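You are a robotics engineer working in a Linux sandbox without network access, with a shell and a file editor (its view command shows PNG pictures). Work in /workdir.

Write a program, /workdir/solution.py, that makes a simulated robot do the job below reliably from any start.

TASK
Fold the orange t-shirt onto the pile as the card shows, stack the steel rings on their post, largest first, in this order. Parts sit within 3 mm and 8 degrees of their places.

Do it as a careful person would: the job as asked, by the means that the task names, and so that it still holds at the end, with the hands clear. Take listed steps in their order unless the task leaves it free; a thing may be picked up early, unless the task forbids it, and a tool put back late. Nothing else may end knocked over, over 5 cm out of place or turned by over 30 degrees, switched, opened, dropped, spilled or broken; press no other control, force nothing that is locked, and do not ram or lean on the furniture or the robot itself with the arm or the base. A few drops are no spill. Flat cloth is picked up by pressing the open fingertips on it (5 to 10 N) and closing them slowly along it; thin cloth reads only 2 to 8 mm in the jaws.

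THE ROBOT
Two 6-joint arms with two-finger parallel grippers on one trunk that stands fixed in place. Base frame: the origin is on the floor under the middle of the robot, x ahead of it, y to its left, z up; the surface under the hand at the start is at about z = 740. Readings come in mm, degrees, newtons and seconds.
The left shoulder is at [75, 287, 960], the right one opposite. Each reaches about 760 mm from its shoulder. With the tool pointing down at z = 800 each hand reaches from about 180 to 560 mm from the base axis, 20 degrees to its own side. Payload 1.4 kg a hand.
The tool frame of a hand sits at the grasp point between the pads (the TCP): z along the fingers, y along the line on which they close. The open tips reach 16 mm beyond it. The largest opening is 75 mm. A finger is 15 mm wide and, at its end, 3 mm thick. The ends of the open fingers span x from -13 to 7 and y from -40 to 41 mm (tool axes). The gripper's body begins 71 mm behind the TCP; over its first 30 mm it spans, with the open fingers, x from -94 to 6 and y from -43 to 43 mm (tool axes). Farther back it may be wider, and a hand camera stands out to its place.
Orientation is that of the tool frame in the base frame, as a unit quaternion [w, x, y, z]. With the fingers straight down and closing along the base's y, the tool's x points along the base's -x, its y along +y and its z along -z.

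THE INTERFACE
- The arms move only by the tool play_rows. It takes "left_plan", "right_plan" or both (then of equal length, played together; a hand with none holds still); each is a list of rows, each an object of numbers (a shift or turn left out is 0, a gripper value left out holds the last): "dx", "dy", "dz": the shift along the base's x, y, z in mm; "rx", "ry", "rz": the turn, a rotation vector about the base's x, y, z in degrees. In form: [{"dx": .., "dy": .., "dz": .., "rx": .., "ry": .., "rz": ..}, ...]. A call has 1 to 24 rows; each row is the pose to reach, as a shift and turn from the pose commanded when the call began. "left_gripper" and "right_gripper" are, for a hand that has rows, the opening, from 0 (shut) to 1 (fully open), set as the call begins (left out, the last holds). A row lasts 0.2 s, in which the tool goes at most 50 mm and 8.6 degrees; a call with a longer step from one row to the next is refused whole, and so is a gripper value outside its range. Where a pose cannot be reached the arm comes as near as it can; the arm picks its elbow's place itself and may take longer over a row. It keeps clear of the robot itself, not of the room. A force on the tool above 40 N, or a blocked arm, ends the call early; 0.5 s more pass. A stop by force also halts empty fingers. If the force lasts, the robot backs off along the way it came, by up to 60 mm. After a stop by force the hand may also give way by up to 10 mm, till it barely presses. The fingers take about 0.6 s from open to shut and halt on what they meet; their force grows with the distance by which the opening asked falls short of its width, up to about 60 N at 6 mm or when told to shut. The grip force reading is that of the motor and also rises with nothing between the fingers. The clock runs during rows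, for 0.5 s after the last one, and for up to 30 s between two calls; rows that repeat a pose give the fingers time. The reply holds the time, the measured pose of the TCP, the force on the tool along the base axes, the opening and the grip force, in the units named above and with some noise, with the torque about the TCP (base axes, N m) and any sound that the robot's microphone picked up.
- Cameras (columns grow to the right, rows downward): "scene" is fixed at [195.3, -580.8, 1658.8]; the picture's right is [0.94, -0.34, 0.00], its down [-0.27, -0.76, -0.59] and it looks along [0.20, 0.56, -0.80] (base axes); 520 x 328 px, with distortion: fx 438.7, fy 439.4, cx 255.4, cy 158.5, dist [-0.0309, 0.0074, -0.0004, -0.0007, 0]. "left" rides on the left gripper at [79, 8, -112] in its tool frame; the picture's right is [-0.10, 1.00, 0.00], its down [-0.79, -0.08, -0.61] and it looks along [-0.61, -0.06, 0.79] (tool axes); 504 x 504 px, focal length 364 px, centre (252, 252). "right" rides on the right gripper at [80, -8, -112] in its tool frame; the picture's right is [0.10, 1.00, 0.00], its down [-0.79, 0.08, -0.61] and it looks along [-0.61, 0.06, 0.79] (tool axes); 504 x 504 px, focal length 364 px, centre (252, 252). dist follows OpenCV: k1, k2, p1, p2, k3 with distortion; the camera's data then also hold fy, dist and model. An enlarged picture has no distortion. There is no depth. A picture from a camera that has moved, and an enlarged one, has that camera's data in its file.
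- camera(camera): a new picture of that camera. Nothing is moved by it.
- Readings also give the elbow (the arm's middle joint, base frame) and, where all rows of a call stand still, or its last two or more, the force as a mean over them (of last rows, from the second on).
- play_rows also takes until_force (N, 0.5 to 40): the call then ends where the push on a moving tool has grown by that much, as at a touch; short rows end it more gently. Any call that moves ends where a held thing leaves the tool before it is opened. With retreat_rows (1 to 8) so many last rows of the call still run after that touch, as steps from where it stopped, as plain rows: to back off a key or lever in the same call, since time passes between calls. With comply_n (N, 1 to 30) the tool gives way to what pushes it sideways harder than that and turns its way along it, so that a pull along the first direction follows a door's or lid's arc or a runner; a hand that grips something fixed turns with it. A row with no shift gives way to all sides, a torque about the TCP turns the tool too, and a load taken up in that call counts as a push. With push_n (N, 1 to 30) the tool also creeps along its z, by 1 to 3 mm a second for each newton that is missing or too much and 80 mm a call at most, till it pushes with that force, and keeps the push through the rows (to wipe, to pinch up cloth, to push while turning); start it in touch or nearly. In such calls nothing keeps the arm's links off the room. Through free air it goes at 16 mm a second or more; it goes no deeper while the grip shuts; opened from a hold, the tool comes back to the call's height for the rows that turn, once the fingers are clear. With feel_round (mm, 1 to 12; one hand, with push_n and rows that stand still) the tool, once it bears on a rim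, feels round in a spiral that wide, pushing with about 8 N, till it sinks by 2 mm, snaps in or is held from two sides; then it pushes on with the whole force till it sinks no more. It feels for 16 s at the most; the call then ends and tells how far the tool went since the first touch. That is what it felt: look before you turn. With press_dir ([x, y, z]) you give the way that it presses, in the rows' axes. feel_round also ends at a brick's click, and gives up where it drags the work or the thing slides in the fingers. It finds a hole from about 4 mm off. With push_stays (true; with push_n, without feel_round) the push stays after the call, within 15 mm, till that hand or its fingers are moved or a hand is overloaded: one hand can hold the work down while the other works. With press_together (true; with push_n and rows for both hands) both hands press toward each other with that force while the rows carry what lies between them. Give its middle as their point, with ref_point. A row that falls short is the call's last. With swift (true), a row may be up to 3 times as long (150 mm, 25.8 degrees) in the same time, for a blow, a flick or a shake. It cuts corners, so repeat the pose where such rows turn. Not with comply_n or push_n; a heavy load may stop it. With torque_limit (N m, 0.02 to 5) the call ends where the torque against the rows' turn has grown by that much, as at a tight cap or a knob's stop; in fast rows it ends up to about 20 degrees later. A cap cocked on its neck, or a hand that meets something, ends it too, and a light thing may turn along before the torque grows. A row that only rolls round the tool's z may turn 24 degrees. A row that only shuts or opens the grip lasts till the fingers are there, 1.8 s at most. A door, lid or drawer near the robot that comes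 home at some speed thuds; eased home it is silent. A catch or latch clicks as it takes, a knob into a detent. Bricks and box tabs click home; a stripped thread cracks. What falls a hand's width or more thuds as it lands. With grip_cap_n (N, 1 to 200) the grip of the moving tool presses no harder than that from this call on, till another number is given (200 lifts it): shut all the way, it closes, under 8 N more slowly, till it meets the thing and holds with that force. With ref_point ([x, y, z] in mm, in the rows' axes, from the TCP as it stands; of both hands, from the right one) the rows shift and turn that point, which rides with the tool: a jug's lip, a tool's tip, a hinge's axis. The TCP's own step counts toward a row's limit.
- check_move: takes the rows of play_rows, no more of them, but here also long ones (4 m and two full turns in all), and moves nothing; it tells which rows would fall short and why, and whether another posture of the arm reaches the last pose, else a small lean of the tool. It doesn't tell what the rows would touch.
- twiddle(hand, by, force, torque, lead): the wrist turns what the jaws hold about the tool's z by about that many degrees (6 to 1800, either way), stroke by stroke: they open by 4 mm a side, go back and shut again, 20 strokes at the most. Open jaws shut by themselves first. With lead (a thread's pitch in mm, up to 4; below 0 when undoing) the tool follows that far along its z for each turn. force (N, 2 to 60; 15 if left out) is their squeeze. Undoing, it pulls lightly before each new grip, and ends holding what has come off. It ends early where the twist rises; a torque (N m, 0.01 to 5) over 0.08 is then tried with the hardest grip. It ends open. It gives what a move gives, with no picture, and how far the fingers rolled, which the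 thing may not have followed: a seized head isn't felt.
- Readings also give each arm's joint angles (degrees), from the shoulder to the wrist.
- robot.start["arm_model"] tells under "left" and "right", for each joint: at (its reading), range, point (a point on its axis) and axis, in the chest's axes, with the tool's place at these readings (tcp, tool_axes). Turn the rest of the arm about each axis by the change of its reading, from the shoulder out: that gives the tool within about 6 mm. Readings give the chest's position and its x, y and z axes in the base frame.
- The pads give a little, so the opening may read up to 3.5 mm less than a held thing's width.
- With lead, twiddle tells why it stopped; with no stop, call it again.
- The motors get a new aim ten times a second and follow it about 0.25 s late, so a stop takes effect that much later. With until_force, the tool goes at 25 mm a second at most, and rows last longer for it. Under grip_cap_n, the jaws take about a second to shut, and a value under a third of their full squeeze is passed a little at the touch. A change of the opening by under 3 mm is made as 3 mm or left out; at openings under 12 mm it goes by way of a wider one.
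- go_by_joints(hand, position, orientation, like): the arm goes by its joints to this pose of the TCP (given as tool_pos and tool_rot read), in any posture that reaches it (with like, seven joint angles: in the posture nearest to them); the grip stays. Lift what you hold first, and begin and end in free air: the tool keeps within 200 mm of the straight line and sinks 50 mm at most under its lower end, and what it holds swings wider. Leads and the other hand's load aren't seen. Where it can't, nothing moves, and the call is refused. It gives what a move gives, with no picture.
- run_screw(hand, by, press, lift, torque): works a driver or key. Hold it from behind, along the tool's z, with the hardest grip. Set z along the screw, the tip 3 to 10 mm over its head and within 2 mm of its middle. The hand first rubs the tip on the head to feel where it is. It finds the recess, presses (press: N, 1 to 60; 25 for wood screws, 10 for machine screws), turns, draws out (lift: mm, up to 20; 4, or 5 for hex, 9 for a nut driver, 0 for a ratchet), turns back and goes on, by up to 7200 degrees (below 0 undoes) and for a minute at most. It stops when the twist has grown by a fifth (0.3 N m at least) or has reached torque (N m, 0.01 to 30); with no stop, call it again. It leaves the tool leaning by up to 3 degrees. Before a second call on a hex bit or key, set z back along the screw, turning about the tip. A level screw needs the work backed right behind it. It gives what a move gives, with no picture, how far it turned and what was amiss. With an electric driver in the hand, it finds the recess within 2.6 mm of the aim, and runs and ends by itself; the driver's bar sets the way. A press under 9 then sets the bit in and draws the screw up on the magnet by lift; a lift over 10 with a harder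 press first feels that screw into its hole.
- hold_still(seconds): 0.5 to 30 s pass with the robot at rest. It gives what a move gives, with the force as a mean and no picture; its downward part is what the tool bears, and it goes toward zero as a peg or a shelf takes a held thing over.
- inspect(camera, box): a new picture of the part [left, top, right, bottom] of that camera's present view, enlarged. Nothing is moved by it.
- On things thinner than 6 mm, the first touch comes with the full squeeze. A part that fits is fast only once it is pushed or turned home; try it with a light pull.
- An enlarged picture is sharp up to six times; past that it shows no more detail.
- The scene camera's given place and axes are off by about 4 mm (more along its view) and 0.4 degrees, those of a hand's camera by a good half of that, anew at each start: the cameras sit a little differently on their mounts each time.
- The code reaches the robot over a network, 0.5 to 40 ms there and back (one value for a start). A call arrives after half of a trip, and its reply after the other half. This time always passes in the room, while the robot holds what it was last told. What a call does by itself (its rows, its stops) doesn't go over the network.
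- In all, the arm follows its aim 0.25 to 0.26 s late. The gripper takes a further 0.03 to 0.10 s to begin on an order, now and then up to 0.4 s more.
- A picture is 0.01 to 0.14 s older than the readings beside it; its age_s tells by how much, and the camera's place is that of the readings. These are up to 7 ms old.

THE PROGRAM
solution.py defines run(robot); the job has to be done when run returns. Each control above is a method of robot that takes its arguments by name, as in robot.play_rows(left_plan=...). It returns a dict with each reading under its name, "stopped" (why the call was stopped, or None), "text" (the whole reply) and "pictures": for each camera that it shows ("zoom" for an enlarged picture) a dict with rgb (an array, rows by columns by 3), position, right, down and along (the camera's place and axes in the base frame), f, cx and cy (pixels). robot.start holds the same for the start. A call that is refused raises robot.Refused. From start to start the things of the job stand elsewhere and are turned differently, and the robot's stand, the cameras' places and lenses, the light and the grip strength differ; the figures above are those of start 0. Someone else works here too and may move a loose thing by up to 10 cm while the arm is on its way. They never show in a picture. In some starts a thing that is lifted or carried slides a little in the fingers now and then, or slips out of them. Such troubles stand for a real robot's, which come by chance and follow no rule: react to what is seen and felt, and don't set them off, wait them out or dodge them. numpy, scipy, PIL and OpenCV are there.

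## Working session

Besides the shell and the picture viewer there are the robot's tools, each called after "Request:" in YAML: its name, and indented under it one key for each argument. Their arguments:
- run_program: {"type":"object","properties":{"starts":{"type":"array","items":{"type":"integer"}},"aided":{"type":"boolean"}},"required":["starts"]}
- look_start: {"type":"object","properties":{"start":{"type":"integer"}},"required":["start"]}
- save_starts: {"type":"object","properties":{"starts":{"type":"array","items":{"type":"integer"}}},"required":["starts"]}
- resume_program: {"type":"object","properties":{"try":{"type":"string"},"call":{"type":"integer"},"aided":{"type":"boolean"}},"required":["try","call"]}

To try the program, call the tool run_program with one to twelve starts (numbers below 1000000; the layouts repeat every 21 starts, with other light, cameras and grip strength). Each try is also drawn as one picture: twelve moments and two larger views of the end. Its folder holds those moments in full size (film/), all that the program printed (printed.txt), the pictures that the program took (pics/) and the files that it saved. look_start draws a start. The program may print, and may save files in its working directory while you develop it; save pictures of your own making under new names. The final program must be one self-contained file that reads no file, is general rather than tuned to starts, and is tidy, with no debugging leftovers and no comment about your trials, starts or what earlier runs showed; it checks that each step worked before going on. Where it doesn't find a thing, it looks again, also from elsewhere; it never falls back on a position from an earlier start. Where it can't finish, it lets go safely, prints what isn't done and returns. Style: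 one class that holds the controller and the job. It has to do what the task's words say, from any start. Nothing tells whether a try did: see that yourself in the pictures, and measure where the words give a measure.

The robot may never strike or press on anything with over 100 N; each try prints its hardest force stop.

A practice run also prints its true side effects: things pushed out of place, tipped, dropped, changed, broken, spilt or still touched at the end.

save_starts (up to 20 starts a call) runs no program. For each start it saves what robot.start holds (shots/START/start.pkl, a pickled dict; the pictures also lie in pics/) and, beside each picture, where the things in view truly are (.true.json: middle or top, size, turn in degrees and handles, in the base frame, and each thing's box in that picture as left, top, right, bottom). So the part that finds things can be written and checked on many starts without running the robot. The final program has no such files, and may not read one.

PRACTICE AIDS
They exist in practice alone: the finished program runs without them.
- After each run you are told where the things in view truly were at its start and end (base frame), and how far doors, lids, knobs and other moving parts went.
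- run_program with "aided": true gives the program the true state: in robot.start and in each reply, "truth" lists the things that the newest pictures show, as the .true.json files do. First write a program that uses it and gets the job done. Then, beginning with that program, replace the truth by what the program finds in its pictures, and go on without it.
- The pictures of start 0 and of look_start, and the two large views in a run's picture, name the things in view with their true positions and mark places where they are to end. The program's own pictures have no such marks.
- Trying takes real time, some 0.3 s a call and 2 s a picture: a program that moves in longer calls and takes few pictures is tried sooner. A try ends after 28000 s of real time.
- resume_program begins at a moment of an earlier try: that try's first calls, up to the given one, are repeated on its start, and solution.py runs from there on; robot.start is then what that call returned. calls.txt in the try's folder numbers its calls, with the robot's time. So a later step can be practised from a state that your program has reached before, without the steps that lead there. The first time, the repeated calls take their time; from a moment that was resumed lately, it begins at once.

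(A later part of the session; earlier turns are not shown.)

View /workdir/pics/m.png

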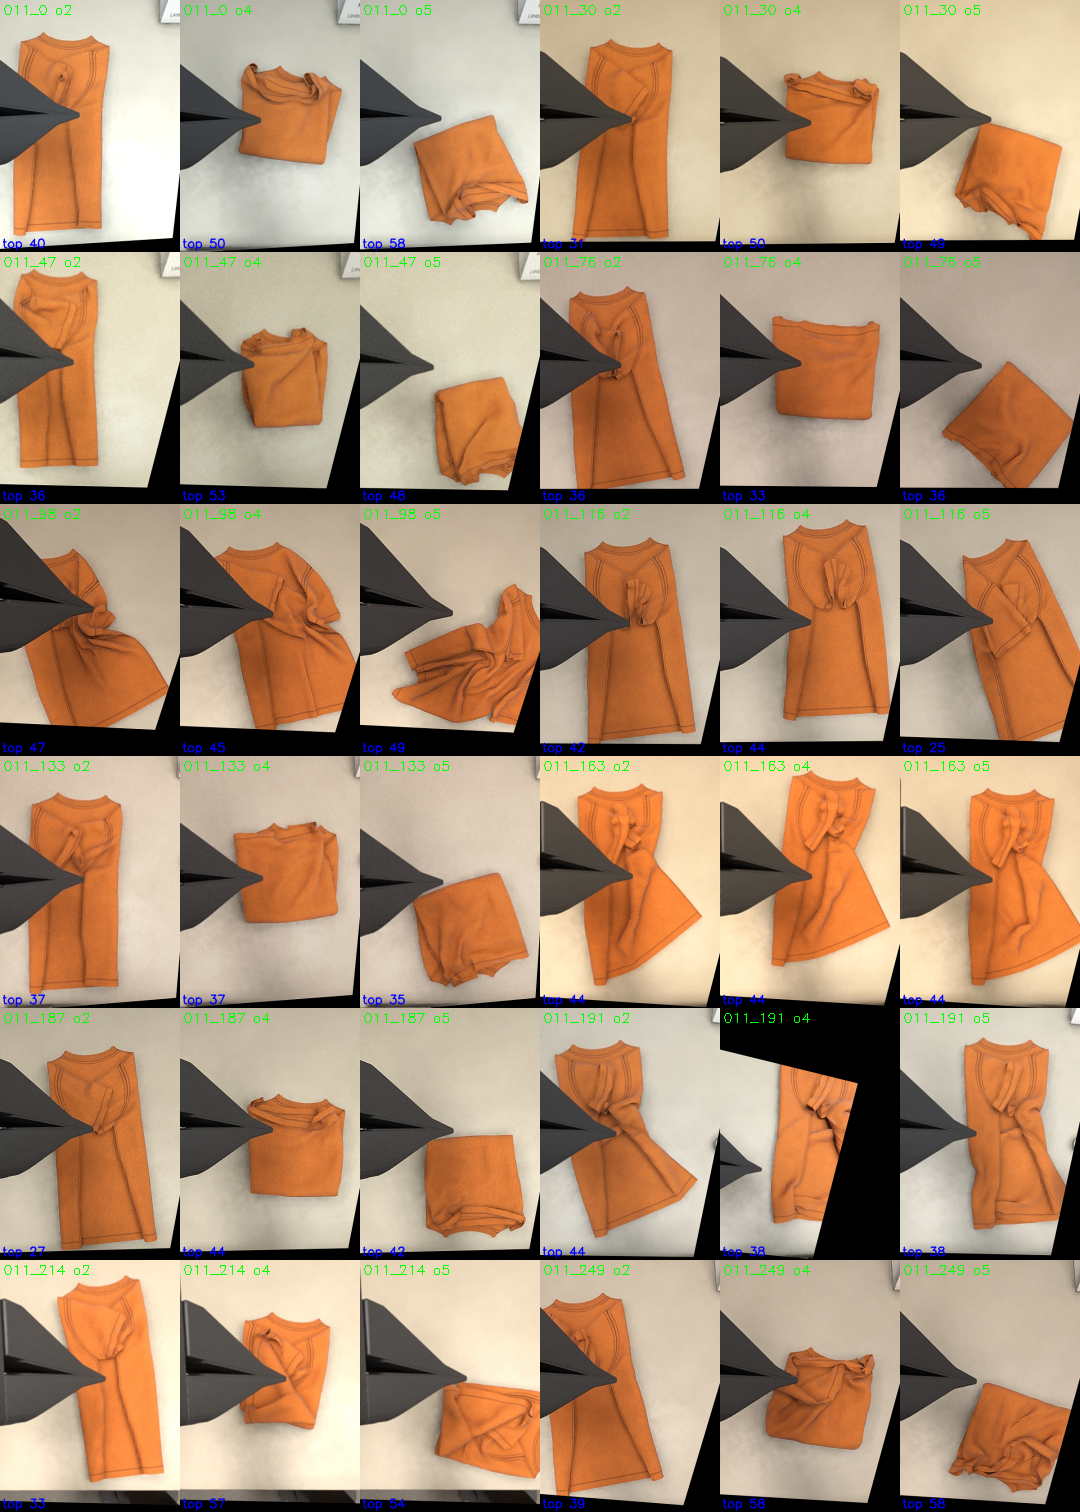

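```bash
cd /workdir; ls; wc -l src/* dev/*; cat mk.sh; cat src/00_head.py src/10_motion.py
```

```text
__pycache__
an1.py
an2.py
an3.py
an4.py
an5.py
an6.py
an7.py
an8.py
an9.py
cal_l.pkl
dev
f1a.py
f1b.py
fake.py
grid.py
ik1.py
ik2.py
ik3.py
mk.sh
mont.py
pics
reach.py
reach2.py
runs
shots
solution.py
src
start0
t1.py
t2.py
tab.py
tab2.py
widths.py
   82 src/00_head.py
  242 src/10_motion.py
  105 src/20_sight.py
  344 src/40_rings.py
   38 dev/base.py
   22 dev/e1.py
   29 dev/e2.py
   27 dev/e3.py
   52 dev/e4.py
  122 dev/e5.py
   24 dev/e6.py
    8 dev/e7.py
   14 dev/e8.py
   22 dev/f1.py
   96 dev/lib.py
   77 dev/mot.py
   47 dev/r1.py
   32 dev/r2.py
   39 dev/vis.py
   49 dev/x.py
   77 dev/y.py
 1548 total
#!/bin/bash
cd /workdir; cat "$@" > solution.py; python3 -m py_compile solution.py
"""Folds the t-shirt onto the pile, then stacks the rings on their post."""
import cv2
import numpy as np
from scipy.optimize import least_squares
from scipy.spatial.transform import Rotation

HANDS = ('left', 'right')
SIDE = {'left': 1, 'right': -1}
JOINTS = [0, 1, 3, 4, 5, 6]
ROW = ('dx', 'dy', 'dz', 'rx', 'ry', 'rz')
TABLE = 740.0
OPEN = 75.0
TIP = np.array([-3.0, 0.0, 16.0])
UP = np.array([0.0, 0.0, 1.0])
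EVEN = (1.0, 1.0, 2.0)
LEVEL = (2.5, 0.6, 2.0)

RINGS = (58.0, 49.0, 40.0, 31.0)
HOLE, THICK = 12.0, 12.0
PLATE, PLATE_TOP, POST = 63.6, TABLE + 8, 63.5
TALL, CARRY = TABLE + 80, TABLE + 120
LEANS = (0, 14, 22, 30, 38, 46, 52)
CLOSE_UP = (85, 0, 420, 335)


def vec(*values):
    return np.array(values, float)


def unit(v):
    return np.asarray(v, float) / np.linalg.norm(v)


def turn(degrees):
    """Rotation matrix of a rotation vector given in degrees."""
    return cv2.Rodrigues(np.radians(np.asarray(degrees, float)))[0]


def turn_of(matrix):
    return np.degrees(Rotation.from_matrix(matrix).as_rotvec())


def attitude(yaw, tilt=0.0, pitch=0.0):
    """Tool pointing down, pitched about its closing line, tilted along it, then yawed."""
    return turn([0, 0, yaw]) @ turn([tilt, 0, 0]) @ turn([0, -pitch, 0]) @ np.diag([-1.0, 1, -1])


def heading(v):
    return np.degrees(np.arctan2(v[1], v[0]))


def flat(v):
    return vec(v[0], v[1], 0)


def apart(a, b):
    """Distance as seen from above."""
    return np.linalg.norm(a[..., :2] - b[..., :2], axis=-1)


class Unfinished(Exception):
    pass


class Job:
    def __init__(self, robot):
        self.robot = robot
        self.state = dict(robot.start)
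        chest = vec(*robot.start['chest position'])
        self.arms = {}
        for hand in HANDS:
            m = robot.start['arm_model'][hand]
            self.arms[hand] = dict(
                at=np.array(m['at'])[JOINTS], range=np.array(m['range'], float)[JOINTS],
                points=np.array(m['point'])[JOINTS] + chest,
                axes=np.array([unit(m['axis'][i]) for i in JOINTS]), tcp=m['tcp'] + chest,
                rot=Rotation.from_matrix(np.array(m['tool_axes']).T).as_matrix())
        self.sent = {hand: self.joints(hand) for hand in HANDS}
        self.goal = {hand: self.joints(hand) for hand in HANDS}
        self.lag = {hand: vec(0.38, 1.1, 0.55, 1.0, 0.85, 0.85) for hand in HANDS}
        self.loose, self.missed = [], []
        self.pile = self.plate = self.post = None

    # ------------------------------------------------------------------- arms

    def call(self, name, **arguments):
        reply = getattr(self.robot, name)(**arguments)
        self.state.update(reply)
        return reply

    def joints(self, hand):
        """The joint readings, made to agree with the steadier reading of the tool's place."""
        q = np.array(self.state[hand + '_joint angles'], float)[JOINTS]
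        tcp, _, points, axes = self.chain(hand, q)
        jac = np.radians(np.cross(axes, tcp - points).T)
        return q + np.linalg.solve(jac.T @ jac + np.eye(6), jac.T @ (self.state[hand + '_tool_pos'] - tcp))

    def opening(self, hand):
        return self.state[hand + '_opening']

    def chain(self, hand, q):
        """TCP, tool axes, and a point on and the direction of every joint axis."""
        arm = self.arms[hand]
        rot, shift, points, axes = np.eye(3), np.zeros(3), [], []
        for point, axis, angle in zip(arm['points'], arm['axes'], q - arm['at']):
            points.append(rot @ point + shift)
            axes.append(rot @ axis)
            step = turn(axis * angle)
            shift = shift + rot @ (point - step @ point)
            rot = rot @ step
        return rot @ arm['tcp'] + shift, rot @ arm['rot'], np.array(points), np.array(axes)

    def pose(self, hand, q=None, point=TIP):
        tcp, rot = self.chain(hand, self.joints(hand) if q is None else q)[:2]
        return tcp + rot @ point, rot

    def aim(self, hand, point=TIP):
        return self.pose(hand, self.goal[hand], point)

    def bearing(self, hand, place):
        return heading(place - self.arms[hand]['points'][0])

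    def solve(self, hand, place, rot, q, point=TIP, give=EVEN):
        """Joints that put a point of the tool at a place, as nearly in the attitude as they can.

        give weighs a miss about the tool's x, y and z."""
        low, high = (self.arms[hand]['range'] + [3, -3]).T
        low[2], low[4], high[4] = 35, 18, 162
        q = np.clip(q, low, high)
        weight = 12 * np.array(give)[:, None] * rot.T
        for _ in range(60):
            tcp, now, points, axes = self.chain(hand, q)
            at = tcp + now @ point
            miss = np.r_[place - at, weight @ cv2.Rodrigues(rot @ now.T)[0].ravel()]
            jac = np.vstack([np.cross(axes, at - points).T, weight @ axes.T])
            free = np.ones(6, bool)
            for _ in range(3):
                j = jac * free
                step = np.degrees(np.linalg.solve(j.T @ j + 4 * np.eye(6), j.T @ miss))
                stuck = ((q <= low) & (step < 0)) | ((q >= high) & (step > 0))
                if not stuck.any():
                    break
                free &= ~stuck
            size = np.abs(step).max()
            q = np.clip(q + step * min(1, 12 / max(size, 1e-9)), low, high)
            if size < 0.01:
                break
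        return q

    def reach(self, hand, place, rot, point=TIP, give=EVEN):
        """Joints for a pose, sought from the arm's plain posture."""
        bearing = self.bearing(hand, place)
        roll = (heading(rot[:, 1]) - 90 - bearing + 180) % 360 - 180
        seed = vec(-SIDE[hand] * bearing, 30, 85, 60, 90, SIDE[hand] * np.clip(roll, -110, 110))
        return self.solve(hand, place, rot, seed, point, give)

    def can_reach(self, hand, place, rot, bend=36):
        """Whether the hand gets to a pose with its elbow still bent by this much."""
        q = self.reach(hand, place, rot)
        at, now = self.pose(hand, q)
        return q[2] > bend and max(np.linalg.norm(at - place), np.linalg.norm(turn_of(now @ rot.T))) < 1

    @staticmethod
    def friction(q):
        """How far each joint's command must lead for it to move down, and up."""
        lift = max(q[1], -10)
        return (-vec(0.35, 0.65 + 0.024 * lift, 1.0, 1.05, 0.85, 0.9),
                vec(0.35, 0.9 + 0.008 * lift, 0.75, 1.05, 0.85, 0.9))

    def shift(self, hand, start, end):
        """The row that takes the tool from one set of joints to another."""
        (a, ra), (b, rb) = self.chain(hand, start)[:2], self.chain(hand, end)[:2]
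        return np.r_[b - a, turn_of(rb @ ra.T)]

    def split(self, start, end):
        """Joint commands from one to another, for each hand, in steps that a row can take."""
        moves = [self.shift(hand, start[hand], end[hand]) for hand in end]
        if all(np.linalg.norm(m[:3]) < 49 and np.linalg.norm(m[3:]) < 8.4 for m in moves):
            return [end]
        middle = {hand: (start[hand] + end[hand]) / 2 for hand in end}
        return self.split(start, middle) + self.split(middle, end)

    def send(self, rows, width=None):
        """Plays joint commands, a list for each hand. False if the call was stopped."""
        steps = [self.sent]
        for step in zip(*rows.values()):
            steps += self.split(steps[-1], dict(zip(rows, step)))
        grips = {} if width is None else {
            hand + '_gripper': float(np.clip(width / OPEN, 0, 1)) for hand in rows}
        for first in range(1, len(steps), 24):
            part = steps[first:first + 24]
            plans = {hand + '_plan': [dict(zip(ROW, map(float, self.shift(hand, self.sent[hand], step[hand]))))
                                      for step in part] for hand in rows}
            reply = self.call('play_rows', **plans, **grips)
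            self.sent = dict(self.sent, **part[-1])
            for hand in rows:
                if reply['stopped']:
                    self.goal[hand] = self.joints(hand)
                if reply['stopped'] or hand + ' hand out of reach' in reply['text']:
                    self.sent[hand] = self.joints(hand)
            if reply['stopped']:
                return False
        return True

    def drive(self, goals, width=None, hold=0):
        """Moves through joint goals, leading each joint by its friction."""
        rows = {}
        for hand, way in goals.items():
            q = self.joints(hand)
            lead, rows[hand] = self.sent[hand] - q, []
            low, high = (self.arms[hand]['range'] + [0.3, -0.3]).T
            for goal in way:
                lead = np.clip(lead + 8 * (goal - q), *self.friction(goal))
                rows[hand].append(np.clip(goal + lead, low, high))
                q = goal
            rows[hand] += rows[hand][-1:] * hold
            self.goal[hand] = way[-1]
        return self.send(rows, width)

    def follow(self, paths, width=None, hold=0, point=TIP, give=EVEN):
        """Takes a point of each tool through its list of poses, one to a row."""
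        goals = {}
        for hand, poses in paths.items():
            q, goals[hand] = self.goal[hand], []
            for place, rot in poses:
                q = self.solve(hand, place, rot, q, point, give)
                goals[hand].append(q)
        return self.drive(goals, width, hold)

    def move(self, targets, width=None, pace=40, point=TIP, **options):
        """Straight to a pose for each hand; an attitude of None keeps the present one."""
        ends = {}
        for hand, (place, rot) in targets.items():
            start, now = self.aim(hand, point)
            ends[hand] = start, now, place - start, turn_of((now if rot is None else rot) @ now.T)
        n = int(np.ceil(max(max(np.linalg.norm(way) / pace, np.linalg.norm(swing) / 7.5, 1)
                            for _, _, way, swing in ends.values())))
        paths = {hand: [(start + way * k / n, turn(swing * k / n) @ now) for k in range(1, n + 1)]
                 for hand, (start, now, way, swing) in ends.items()}
        return self.follow(paths, width, point=point, **options)

    def move_by(self, hands, way, width=None, **options):
        return self.move({hand: (self.aim(hand)[0] + way, None) for hand in hands}, width, **options)

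    def travel(self, targets, width=None, hold=0, point=TIP, give=EVEN):
        """Goes through free air by the joints, never sinking below the lower end of the way."""
        ends = {hand: (self.goal[hand], self.reach(hand, place, rot, point, give))
                for hand, (place, rot) in targets.items()}
        n = int(np.ceil(max(max(np.linalg.norm(self.shift(hand, a, b)[:3]) / 40,
                                np.abs(b - a).max() / 7, 1) for hand, (a, b) in ends.items())))
        goals = {hand: [] for hand in ends}
        for hand, (start, end) in ends.items():
            low, high = self.pose(hand, start)[0][2], self.pose(hand, end)[0][2]
            for k in range(1, n):
                q = start + (end - start) * k / n
                at, now = self.pose(hand, q)
                at[2] = low + (high - low) * k / n
                goals[hand].append(self.solve(hand, at, now, q))
            goals[hand].append(end)
        self.drive(goals, width, hold)
        astray = [hand for hand in ends if np.linalg.norm(self.miss(hand)) > 12]
        for hand in astray:
            self.sent[hand] = self.sent[hand] - self.goal[hand] + self.joints(hand)
        if astray:
            self.drive({hand: [self.goal[hand]] for hand in astray}, hold=hold)

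    def alight(self, hands):
        """Backs off and comes down to the goal again.

        Each joint then arrives from the same side every time, and stops short by a known lag."""
        rows, sides = {}, {}
        for hand in hands:
            goal, (place, rot) = self.goal[hand], self.aim(hand)
            up = self.solve(hand, place + 28 * UP, rot, goal) - goal
            sides[hand] = np.where(up < -0.01, -1, 1)
            back = sides[hand] * np.maximum(np.abs(up), (2, 6.3, 5, 5, 4.2, 4.2))
            rows[hand] = [goal - sides[hand] * self.lag[hand] + back * k / 3 for k in (3, 3, 2, 1, 0, 0)]
        done = self.send(rows)
        for hand in hands:
            seen = sides[hand] * (self.joints(hand) - self.sent[hand])
            self.lag[hand] += 0.7 * np.clip(seen - self.lag[hand], -0.8, 0.8) * done
        return done

    def miss(self, hand):
        """How far the fingertips are from their goal."""
        return self.pose(hand)[0] - self.aim(hand)[0]

    def settle(self, hands, within=2.0, tries=2):
        """Corrects, in free air, what the soft joints have left of the last move."""
        for _ in range(tries):
            off = [hand for hand in hands if np.linalg.norm(self.miss(hand)) > within]
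            if not off or not self.alight(off):
                break

    def nudge(self, hand, way, pace=5):
        """Goes on from where the tool has got to, with the joints' lag left as it is."""
        q, (place, rot) = self.joints(hand), self.pose(hand)
        n = int(np.ceil(np.linalg.norm(way) / pace + 1e-6))
        goals = [self.solve(hand, place + way * min(k / n, 1), rot, q) for k in range(1, n + 2)]
        self.goal[hand] = goals[-1]
        return self.send({hand: [self.sent[hand] + goal - q for goal in goals]})

    def grip(self, hands, width, rows=1):
        return self.send({hand: [self.sent[hand]] * rows for hand in hands}, width)

    def park(self, hand):
        place = vec(270, 330 * SIDE[hand], 960)
        if np.linalg.norm(self.aim(hand)[0] - place) > 20:
            self.travel({hand: (place, attitude(0))})

    def touch_down(self, targets, force, give=EVEN):
        """Lowers the fingertips onto a surface about here, till they bear on it with about this force."""
        yields = {hand: max(2.5, 1.7 * force * (apart(place, self.arms[hand]['points'][0]) / 500) ** 1.5)
                  for hand, (place, _) in targets.items()}
        self.move({hand: (place - yields[hand] * UP, rot) for hand, (place, rot) in targets.items()},
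                  pace=9, hold=1, give=give)
        for _ in range(3):
            extra = {hand: yields[hand] - self.miss(hand)[2] for hand in targets}
            off = [hand for hand in targets if not -5 < extra[hand] < 0.3 * yields[hand]]
            for hand in off:
                place = self.aim(hand)[0] - np.clip(extra[hand] + 1, -8, 6) * UP
                self.goal[hand] = self.solve(hand, place, targets[hand][1], self.goal[hand], give=give)
            if not off or not self.drive({hand: [self.goal[hand]] for hand in off}, hold=1):
                break
```

```bash
cd /workdir; cat src/20_sight.py dev/base.py
```

```text
    # --------------------------------------------------------------- pictures

    def look(self, camera, box=None):
        """A picture with its camera's place; the box, if given, is enlarged."""
        if box is None:
            picture = self.call('camera', camera=camera)['pictures'][camera]
        else:
            box = [int(side) for side in box]
            picture = self.call('inspect', camera=camera, box=box)['pictures']['zoom']
        pivot = self.state.get(camera + '_tool_pos', picture['position'])
        return self.view(picture, pivot)

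    @staticmethod
    def view(picture, pivot):
        return dict(rgb=np.asarray(picture['rgb'], np.float32), eye=vec(*picture['position']),
                    axes=np.column_stack([picture[k] for k in ('right', 'down', 'along')]),
                    f=picture['f'], centre=vec(picture['cx'], picture['cy']) - 0.5, pivot=vec(*pivot))

    @staticmethod
    def corrected(view, swing, shift=0):
        """The view of a camera that is truly turned about its pivot, and shifted, by this much."""
        rot = turn(swing)
        return dict(view, axes=rot @ view['axes'],
                    eye=view['pivot'] + shift + rot @ (view['eye'] - view['pivot']))

    @staticmethod
    def project(view, points):
        d = (points - view['eye']) @ view['axes']
        return view['f'] * d[..., :2] / np.maximum(d[..., 2:], 1) + view['centre']

    @staticmethod
    def ground(view, pixels, height):
        """Where the rays through pixels meet a level."""
        flat = (pixels - view['centre']) / view['f']
        rays = np.concatenate([flat, np.ones_like(flat[..., :1])], -1) @ view['axes'].T
        return view['eye'] + rays * (height - view['eye'][2]) / np.minimum(rays[..., 2:], -1e-3)

    @staticmethod
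    def sample(image, pixels):
        grid = pixels.astype(np.float32)
        return cv2.remap(image, grid[..., 0], grid[..., 1], cv2.INTER_LINEAR,
                         borderMode=cv2.BORDER_REPLICATE)

    def traced(self, view, points, tangents):
        """Pixels of an outline, and its normals there."""
        pixels = self.project(view, points)
        along = self.project(view, points + 0.01 * tangents) - pixels
        along /= np.linalg.norm(along, axis=-1, keepdims=True) + 1e-12
        return pixels, along[..., ::-1] * [-1, 1]

    @staticmethod
    def tones(view):
        return np.log(cv2.GaussianBlur(view['rgb'], (0, 0), 0.8) + 25)

    def grain(self, view):
        """The direction of the edge at each pixel, as a doubled angle that fades where there is none."""
        gy, gx = np.gradient(self.tones(view), axis=(0, 1))
        xx, xy, yy = (cv2.GaussianBlur((a * b).sum(2), (0, 0), 0.9)
                      for a, b in ((gx, gx), (gx, gy), (gy, gy)))
        return np.dstack([xx - yy, 2 * xy]) / (xx + yy + 6e-4)[..., None]

    def evidence(self, view, grain, points, tangents):
        """For each of many outlines, how well it lies on edges: from 0 to 1."""
        pixels, normal = self.traced(view, points, tangents)
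        seen = self.sample(grain, pixels)
        fit = seen[..., 0] * (normal[..., 0] ** 2 - normal[..., 1] ** 2)
        fit += seen[..., 1] * 2 * normal[..., 0] * normal[..., 1]
        return (fit * ((pixels >= 0) & (pixels < grain.shape[1::-1])).all(-1)).mean(-1)

    def snap(self, image, outline, start, spread, reaches, least, falling=False):
        """Fits the parameters of an outline to the nearest edges across it.

        Gives them with the share of the outline that ends up on an edge."""
        x = start
        for reach in reaches:
            pixels, normal = outline(x)
            steps = np.arange(-reach - 0.75, reach + 0.8, 0.5)
            cuts = self.sample(image, pixels[:, None] + normal[:, None] * steps[:, None])
            rise = cuts[:, 2:] - cuts[:, :-2]
            power = -rise if falling else np.linalg.norm(rise, axis=-1)
            steps, index = steps[1:-1], np.arange(len(pixels))
            best = np.clip((power / (1 + (steps / reach) ** 2)).argmax(1), 1, len(steps) - 2)
            a, b, c = (power[index, best + k] for k in (-1, 0, 1))
            across = steps[best] + np.clip(0.25 * (a - c) / np.minimum(a - 2 * b + c, -1e-9), -1, 1)
            found = pixels + normal * across[:, None]
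            good = (b > least) & ((found > 2) & (found < vec(*image.shape[1::-1]) - 3)).all(1)

            def misses(x):
                off = ((outline(x)[0] - found) * normal).sum(1)[good] / (0.3 + 0.1 * reach)
                return np.r_[np.sign(off) * np.sqrt(np.log1p(off ** 2)), (x - start) / spread]

            x = least_squares(misses, x, x_scale=spread, max_nfev=15).x
        return x, (np.abs(misses(x)[:-len(x)]) < 1.3).sum() / len(pixels)

    def from_above(self, view, height, xs, ys):
        """The picture laid on a level, a pixel to the millimetre, with the places of its pixels.

        The last of the three marks what the camera sees there past its own shut fingers."""
        places = np.dstack(np.meshgrid(np.arange(*xs), np.arange(*ys), [height], indexing='ij'))
        pixels = self.project(view, places)
        across, down = np.moveaxis((pixels - view['centre']) / view['f'], -1, 0)
        seen = ((pixels >= 1) & (pixels < vec(*view['rgb'].shape[1::-1]) - 2)).all(-1)
        seen &= (np.abs(across) > 0.72 * (down + 0.21)) & (down < 0.38)
        return self.sample(view['rgb'], pixels), places, seen

# ---------------------------------------------------------------- dev
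import os,sys,time,pickle
np.set_printoptions(precision=1, suppress=True, linewidth=170)
A=vec; rv=turn
def quiet(): sys.stdout=open('log.txt','w',buffering=1)
def startno(): return int(os.getcwd().split('start')[1].split('_')[0])
def save(name,rgb): cv2.imwrite(name,np.ascontiguousarray(rgb[...,::-1]))
def proj(pic,P):
    d=np.atleast_2d(P)-pic['position']
    z=d@pic['along']; x=d@pic['right']/z; y=d@pic['down']/z
    if 'dist' in pic:
        k1,k2,p1,p2,k3=pic['dist']; r2=x*x+y*y; g=1+k1*r2+k2*r2**2+k3*r2**3
        x,y=x*g+2*p1*x*y+p2*(r2+2*x*x),y*g+p1*(r2+2*y*y)+2*p2*x*y
    return np.c_[pic['f']*x+pic['cx'],pic.get('fy',pic['f'])*y+pic['cy']]
class Dev(Job):
    n=0; t0=time.time()
    def call(s,name,**a):
        r=Job.call(s,name,**a); s.n+=1
        if r.get('stopped'): print('STOP',s.n,r['stopped'])
        ex={k:v for k,v in r.items() if not k.startswith(('left_','right_','chest','stop','hardest')) and 'joints allow' not in k and 'of its own' not in k and k not in('clock','text','pictures','truth','arm_model','taken')}
        if ex: print('NOTE',s.n,str(ex)[:300])
        return r
    def cam(s,c): return s.call('camera',camera=c)['pictures'][c]
    def zoom(s,box,c='scene'): return s.call('inspect',camera=c,box=[int(b) for b in box])['pictures']['zoom']
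    def tcp(s,h): return np.array(s.state[h+'_tool_pos'],float)
    def truth(s,name):
        for t in s.state.get('truth',[]):
            if t['name']==name: return t
    def log(s,tag,h='left'):
        st=s.state; p,R=s.pose(h); g,G=s.pose(h,s.goal[h])
        print(f"[{s.n}] {tag} t={st['clock']} rt={time.time()-s.t0:.0f} tip={p} err={p-g} {turn_of(R@G.T)} z={R[:,2].round(2).tolist()} F={st[h+'_force']} o={st[h+'_opening']}",flush=True)
    def check(s,name):
        d={k:v for k,v in s.__dict__.items() if k!='robot'}; d['state']={k:v for k,v in s.state.items() if k!='pictures'}
        pickle.dump(d,open(f'ck_{name}.pkl','wb')); print('CHECK',name,s.n)
    @classmethod
    def resume(c,robot,path):
        s=c.__new__(c); s.__dict__.update(pickle.load(open(path,'rb'))); s.robot=robot; s.state.update(robot.start); return s
```

```bash
cd /workdir; cat src/40_rings.py
```

```text
    # ---------------------------------------------------------- seeing rings

    @staticmethod
    def ring_edges(centre, size, eye, rot=np.eye(3), count=48):
        """The rim and the hole on a ring's top face, and its lower rim where it faces the eye."""
        toward = (eye - centre) @ rot
        bearing = np.arctan2(toward[..., 1:2], toward[..., :1])
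        whole = np.linspace(0, 2 * np.pi, count, endpoint=False)
        angle = bearing + np.r_[whole, whole[::2], np.linspace(-1, 1, count // 4)]
        radius = np.repeat([size / 2, HOLE / 2, size / 2], [count, count // 2, count // 4])
        level = np.repeat([THICK / 2, -THICK / 2], [count + count // 2, count // 4]) + 0 * angle
        points = np.stack([radius * np.cos(angle), radius * np.sin(angle), level], -1)
        tangents = np.stack([-np.sin(angle), np.cos(angle), 0 * angle], -1)
        return centre[..., None, :] + points @ rot.T, tangents @ rot.T

    def fit_ring(self, view, size, guesses, spread):
        """The best of the guessed centres, refined: centre, tilt, and how well it fits."""
        scores = self.evidence(view, self.grain(view), *self.ring_edges(guesses, size, view['eye']))

        def outline(x):
            return self.traced(view, *self.ring_edges(x[:3], size, view['eye'], turn([*x[3:], 0]), 96))

        x, share = self.snap(self.tones(view), outline, np.r_[guesses[scores.argmax()], 0, 0],
                             spread, (6, 3, 2, 2), 0.03)
        return x[:3], x[3:], share

    @staticmethod
    def blueness(view):
        rgb = cv2.GaussianBlur(view['rgb'], (0, 0), 0.7)
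        return (rgb[..., 2] - rgb[..., 0]) / (rgb[..., 2] + rgb[..., 0] + 30)

    def rough_plate(self, view):
        """Centre and turn of the largest blue patch on the table that is about the plate's size."""
        count, labels, stats, _ = cv2.connectedComponentsWithStats(
            cv2.morphologyEx((self.blueness(view) > 0.25).astype(np.uint8), cv2.MORPH_CLOSE, np.ones((5, 5))))
        for i in 1 + np.argsort(-stats[1:, 4]):
            points = self.ground(view, np.argwhere(labels == i)[:, ::-1], PLATE_TOP)[:, :2]
            centre, sides, angle = cv2.minAreaRect(points.astype(np.float32))
            if np.abs(vec(*sides) - PLATE).max() < 12:
                return vec(*centre, PLATE_TOP), angle
        return None

    def fit_plate(self, view, centre, axes, doubt):
        """The post's foot, the plate's axes and how well they fit, all as this camera reads them."""
        run = np.linspace(-0.47, 0.47, 30)[:, None]
        ways = [turn([0, 0, 90 * k])[:, 0] for k in range(4)]
        points = PLATE * np.vstack([run * way + np.cross(way, UP) / 2 for way in ways])
        tangents = np.repeat(ways, len(run), 0)

        def outline(x):
            rot = turn(x[3:]) @ axes
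            return self.traced(view, x[:3] + points @ rot.T, tangents @ rot.T)

        x, share = self.snap(self.blueness(view), outline, np.r_[centre, 0, 0, 0],
                             vec(15, 15, 10, doubt, doubt, 2 * doubt), (36, 16, 6, 3, 2), 0.05, falling=True)
        return x[:3], turn(x[3:]) @ axes, share

    def rings_in(self, view, plate):
        """What looks like a loose ring in a view from above, each with the clutter around it."""
        rgb, places, seen = self.from_above(view, TABLE + THICK, (300, 790), (-540, 200))
        grain = self.grain(dict(rgb=rgb)) * seen[..., None]
        x, y = np.meshgrid(*[np.arange(-36, 37)] * 2)
        double, radii = 2 * np.arctan2(y, x), np.arange(13, 33)

        def circle(radius):
            band = np.exp(-2 * (np.hypot(x, y) - radius) ** 2)
            return sum(cv2.filter2D(grain[..., k], -1, band * part(double) / band.sum())
                       for k, part in enumerate((np.cos, np.sin)))

        scores = np.dstack([circle(radius) for radius in radii]) + 0.4 * circle(HOLE / 2)[..., None]
        best, rings = scores.max(2) * (apart(places, plate) > 38), []
        while best.max() > 0.6:
            peak = np.unravel_index(best.argmax(), best.shape)
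            size = min(RINGS, key=lambda size: abs(np.log(size / 2 / radii[scores[peak].argmax()])))
            rings.append(dict(centre=places[peak] - UP * THICK / 2, size=size, score=best.max()))
            best[apart(places, places[peak]) < size / 2 + 12] = 0
        clutter = self.clutter(rgb, places, seen, plate, rings)
        for ring in rings:
            others = apart(clutter, ring['centre']) > ring['size'] / 2 + 2
            ring['clutter'] = clutter[others] - flat(ring['centre'])
        return rings

    @staticmethod
    def clutter(rgb, places, seen, plate, rings):
        """Points on all that isn't bare table, each at the height that it may reach."""
        tone = np.log(cv2.GaussianBlur(rgb, (0, 0), 2) + 10)
        tone -= np.median(tone[seen & (places[..., 0] > 430) & (places[..., 0] < 680)], axis=0)
        odd = ((np.ptp(tone, axis=2) > 0.13) | (tone.mean(2) < -1.0)) & seen
        tops = TALL * cv2.morphologyEx(odd.astype(np.uint8), cv2.MORPH_OPEN, np.ones((9, 9)))
        known = [(ring['centre'], ring['size'] / 2, TABLE + THICK) for ring in rings]
        known += [(plate, 40, PLATE_TOP), (plate, RINGS[0] / 2, PLATE_TOP + 36), (plate, 7, PLATE_TOP + POST)]
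        for centre, radius, _ in known:
            tops[apart(places, centre) < radius + 18] = 0
        for centre, radius, top in known:
            tops[apart(places, centre) < radius] = top
        points = np.dstack([places[..., :2], tops])[::5, ::5].reshape(-1, 3)
        return points[points[:, 2] > 0]

    def survey(self, viewpoints):
        """Looks over the post and the rings with the right hand's camera."""
        self.park('left')
        views = []
        for x, y in viewpoints:
            self.travel({'right': (vec(x, y, 975), attitude(0))}, 0, hold=1)
            view = self.look('right')
            plate = self.rough_plate(view)
            views.append((view, plate))
            self.plate = self.plate or plate
        self.loose = [] if self.plate is None else [
            ring for view, plate in views for ring in self.rings_in(view, (plate or self.plate)[0])]

    # --------------------------------------------------------- stacking rings

    def room(self, place, rot, width, clutter):
        """The least gap between the hand, with its fingertips at a place, and what stands around."""
        shell = [(x, side * (width / 2 + 3 + 0.3 * back), 16 - back) for back in np.linspace(0, 87, 8)
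                 for x in (7, -3 - 0.45 * back, -13 - 0.93 * back) for side in (1, -1)]
        shell += [(x, y, -71) for x in (-94, -44, 6) for y in (-25, 0, 25)]
        shell += [(x, y, z) for x in (30, 62, 98) for y in (-26, 0, 26) for z in (-95, -130)]
        points = place + (shell - TIP) @ rot.T
        centre, axes = self.pile
        pile = [centre + axes @ (u, v, TALL + 10) for u in np.linspace(-125, 125, 26)
                for v in np.linspace(-105, 105, 22)]
        things = np.vstack([clutter, pile])
        things = things[apart(things, place) < 200]
        gaps = np.maximum(apart(points[:, None], things), points[:, None, 2] - things[:, 2])
        return gaps.min(initial=100)

    def grasp_for(self, hand, centre, size, clutter, leans=LEANS, bend=48):
        """Room, lean and attitude of the most upright grasp that the hand has room for."""
        place, bearing, best = flat(centre) + (TABLE + 3) * UP, self.bearing(hand, centre), None
        for lean in leans:
            for swing in (0, 20, -20, 40, -40, 60, -60, 80, -80, 100, -100):
                rot = attitude(bearing + swing, 0, lean)
                if self.can_reach(hand, place, rot, bend):
                    grasp = self.room(place, rot, min(size + 22, OPEN), clutter), lean, rot
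                    if grasp[0] > 12:
                        return grasp
                    best = grasp if best is None or grasp[0] > best[0] + 2 else best
        return best

    def best_grasp(self, ring):
        """Hand, lean and attitude for taking a ring; the right hand, upright, if it can."""
        clutter, options = ring['clutter'] + flat(ring['centre']), []
        for hand in ('right', 'left'):
            grasp = (self.grasp_for(hand, ring['centre'], ring['size'], clutter)
                     or self.grasp_for(hand, ring['centre'], ring['size'], clutter, LEANS[-2:], 36))
            if grasp:
                options.append((grasp[1] + 10 * (hand == 'left') + 5 * max(12 - grasp[0], 0), hand, *grasp[1:]))
            if options and options[0][0] < 10:
                break
        if not options:
            raise Unfinished('a ring lies out of reach')
        return min(options, key=lambda option: option[0])[1:]

    def ring_near(self, hand, size, centre, span):
        """The ring of this size that lies on the table about here, as the hand's camera sees it."""
        steps = np.linspace(-span, span, 2 * span // 3 * 2 + 1)
        guesses = flat(centre) + [(x, y, TABLE + THICK / 2) for x in steps for y in steps]
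        found, _, share = self.fit_ring(self.look(hand), size, guesses, vec(6, 6, 5, 4, 4))
        return found if share > 0.5 and abs(found[2] - TABLE - THICK / 2) < 26 else None

    def rise(self, hand):
        self.move({hand: (flat(self.aim(hand)[0]) + CARRY * UP, None)}, pace=25)

    def holds(self, hand, size):
        return abs(self.opening(hand) - size + 1.5) < 3.5

    @staticmethod
    def tips_for(centre, lean, rot, height=0):
        """Where the fingertips hold a ring on the table, or the place this high on their way to it."""
        low = flat(centre + rot @ (TIP - (-4 + 0.12 * lean, 0, 12))) + (TABLE + 0.17 * lean) * UP
        return low + rot[:, 2] * height / rot[2, 2]

    def pick_ring(self, ring):
        """Takes a ring off the table, looking at it on the way down. Gives the hand and its lean."""
        size = ring['size']
        for _ in range(3):
            hand, lean, rot = self.best_grasp(ring)
            self.park('right' if hand == 'left' else 'left')
            self.travel({hand: (self.tips_for(ring['centre'], lean, rot, CARRY - TABLE), rot)},
                        min(size + 22, OPEN), hold=1)
            centre = self.ring_near(hand, size, ring['centre'], 45)
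            if centre is None:
                return None
            ring['centre'] = centre
            if self.can_reach(hand, self.tips_for(centre, lean, rot), rot):
                break
        self.move({hand: (self.tips_for(centre, lean, rot, 32), rot)}, pace=25, hold=1)
        self.settle([hand], 5, 1)
        centre = self.ring_near(hand, size, centre, 18)
        if centre is not None:
            self.touch_down({hand: (self.tips_for(centre, lean, rot), rot)}, 2)
            self.grip([hand], 0, 2)
            if not self.holds(hand, size):
                self.grip([hand], min(size + 22, OPEN), 2)
        self.rise(hand)
        return (hand, lean) if self.holds(hand, size) else None

    def bring_near(self, ring, hand, lean):
        """Puts the held ring down left of the pile, where the right hand can take it upright."""
        size = ring['size']
        tops = [(other['centre'], TABLE + THICK) for other in self.loose if other['size'] != size]
        clutter = np.array([flat(centre) + (x, y, top) for centre, top in tops + [(self.plate[0], TALL)]
                            for x in (-30, 0, 30) for y in (-30, 0, 30)])
        spots = [vec(x, self.pile[0][1] + y, TABLE + THICK / 2)
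                 for x in range(280, 440, 30) for y in range(165, 320, 30)]
        for spot in sorted(spots, key=lambda spot: apart(spot, self.plate[0])):
            if apart(clutter, spot).min() < 60:
                continue
            down = self.grasp_for(hand, spot, size, clutter, [lean])
            up = self.grasp_for('right', spot, size, clutter, [0], 56)
            if down and up and min(down[0], up[0]) > 12:
                break
        else:
            raise Unfinished('no free place to take a ring afresh')
        place, rot = self.tips_for(spot, lean, down[2]), down[2]
        self.travel({hand: (flat(place) + CARRY * UP, rot)})
        if not self.holds(hand, size):
            return False
        self.move({hand: (place + 25 * UP, rot)}, pace=25)
        self.touch_down({hand: (place, rot)}, 2)
        self.grip([hand], min(size + 22, OPEN), 2)
        self.rise(hand)
        ring.update(centre=spot, clutter=clutter - flat(spot))
        return True

    def sight_post(self):
        """Finds the post from close by, in the attitude in which the rings will go onto it."""
        foot, angle = self.plate
        grasps = (self.grasp_for('right', foot, RINGS[0], np.zeros((0, 3)), [0], bend) for bend in (56, 48, 36))
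        rot = next(filter(None, grasps), (0, 0, attitude(self.bearing('right', foot))))[2]
        self.travel({'right': (flat(foot) + CARRY * UP, rot)}, OPEN, hold=1)
        foot, angle = self.rough_plate(self.look('right')) or self.plate
        self.move({'right': (foot + (POST + 14) * UP, rot)}, pace=25, hold=1)
        view = self.look('right', CLOSE_UP)
        foot, angle = self.rough_plate(view) or (foot, angle)
        foot, axes, share = self.fit_plate(view, foot, turn([0, 0, angle]), 4)
        self.rise('right')
        if share < 0.6:
            raise Unfinished('the post was not found')
        self.plate, self.post = (foot, angle), (foot, axes, rot)

    def sight_hole(self, size):
        """The lower mouth of the held ring's hole in the tool, the way from it to the post's top,
        and the ring's tilt against the plate."""
        view = self.look('right', CLOSE_UP)
        tcp, rot = self.pose('right', point=np.zeros(3))
        foot, axes, plate_share = self.fit_plate(view, *self.post[:2], 1.5)
        guesses = tcp + [(x, y, z) for x in range(-22, 12) for y in range(-4, 5) for z in range(0, 26)] @ rot.T
        centre, tilt, ring_share = self.fit_ring(view, size, guesses, vec(4, 4, 4, 5, 5))
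        if min(plate_share, ring_share) < 0.4:
            return None
        normal = turn([*tilt, 0])[:, 2]
        mouth = centre - normal * THICK / 2
        level = turn(np.degrees(np.cross(axes[:, 2], UP)))
        self.post = foot, axes, self.post[2]
        return ((mouth - tcp) @ rot, level @ (foot + POST * axes[:, 2] - mouth),
                np.degrees(np.cross(normal, axes[:, 2])))

    def line_up(self, size, rot):
        """Brings the held ring's hole just over the post, by sight. Gives the gap that is left."""
        hand, mouth = 'right', vec(-5, 0, 18)
        self.move({hand: (self.post[0] + (POST + 18) * UP, rot)}, pace=20, point=mouth, hold=1)
        for tried in range(8):
            seen = self.sight_hole(size) if self.holds(hand, size) else None
            if seen is None:
                return None
            mouth, way, tilt = seen
            if tried and -11 < way[2] and np.hypot(*way[:2]) < 1 + 0.15 * tried:
                return -way[2]
            if not tried and np.linalg.norm(tilt) > 3:
                rot = turn(tilt * min(1, 10 / np.linalg.norm(tilt))) @ rot
            place = self.pose(hand, point=mouth)[0] + way + (6 if tried else 8) * UP
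            self.goal[hand] = self.solve(hand, place, rot, self.goal[hand], mouth)
            self.alight([hand])
        return None

    def thread_ring(self, size, seat):
        """Lowers the held ring over the post and leaves it at its seat."""
        hand, (foot, _, rot) = 'right', self.post
        self.travel({hand: (flat(foot) + CARRY * UP, rot)})
        for _ in range(4):
            gap = self.line_up(size, rot) if self.holds(hand, size) else None
            if gap is not None:
                self.nudge(hand, -(gap + 18) * UP)
                seen = self.sight_hole(size) if self.holds(hand, size) else None
                if seen is not None and seen[1][2] > 7 and np.hypot(*seen[1][:2]) < 3.5:
                    self.nudge(hand, flat(seen[1]) - max(POST - seat - seen[1][2], 1) * UP, 8)
                    self.grip([hand], min(size + 16, OPEN), 2)
            self.rise(hand)
            if not self.holds(hand, size):
                break

    def is_stacked(self, size, seat):
        """Whether a ring of this size lies level on the post at its seat."""
        foot, axes, rot = self.post
        self.move({'right': (foot + (POST + 28) * UP, rot)}, OPEN, hold=1)
        view = self.look('right', CLOSE_UP)
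        foot, axes, _ = self.fit_plate(view, foot, axes, 1.5)
        place = foot + (seat + THICK / 2) * axes[:, 2]
        guesses = place + [(x, y, 0) for x in range(-3, 4) for y in range(-3, 4)]
        centre, _, share = self.fit_ring(view, size, guesses, vec(3, 3, 3, 3, 3))
        self.rise('right')
        return share > 0.45 and np.linalg.norm(centre - place) < 6

    def stack_ring(self, size, seat):
        def promise(ring):
            return ring['score'] - 0.3 * sum(apart(ring['centre'], place) < 30 for place in self.missed)

        ring = max((ring for ring in self.loose if ring['size'] == size), key=promise, default=None)
        if ring is None:
            return False
        self.missed.append(ring['centre'])
        for _ in range(3):
            grasp = self.pick_ring(ring)
            if grasp is None:
                return False
            if grasp == ('right', 0):
                self.thread_ring(size, seat)
                if not self.holds('right', size):
                    return self.is_stacked(size, seat)
            if not self.bring_near(ring, *grasp):
                return False
        return False

    def stack_rings(self):
        viewpoints = [[(400, -80), (400, -260)], [(430, -170), (370, 0), (380, -330)]]
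        for tried in range(2):
            if self.plate is None:
                self.survey(viewpoints[tried])
        if self.plate is None:
            raise Unfinished('the post was not found')
        self.sight_post()
        for count, size in enumerate(RINGS):
            self.missed = []
            for tried in range(6):
                if self.stack_ring(size, count * THICK):
                    break
                self.survey(viewpoints[tried % 2])
            else:
                raise Unfinished(f'the {size:.0f} mm ring is not on the post')
            self.loose = [ring for ring in self.loose if ring['size'] != size]
```

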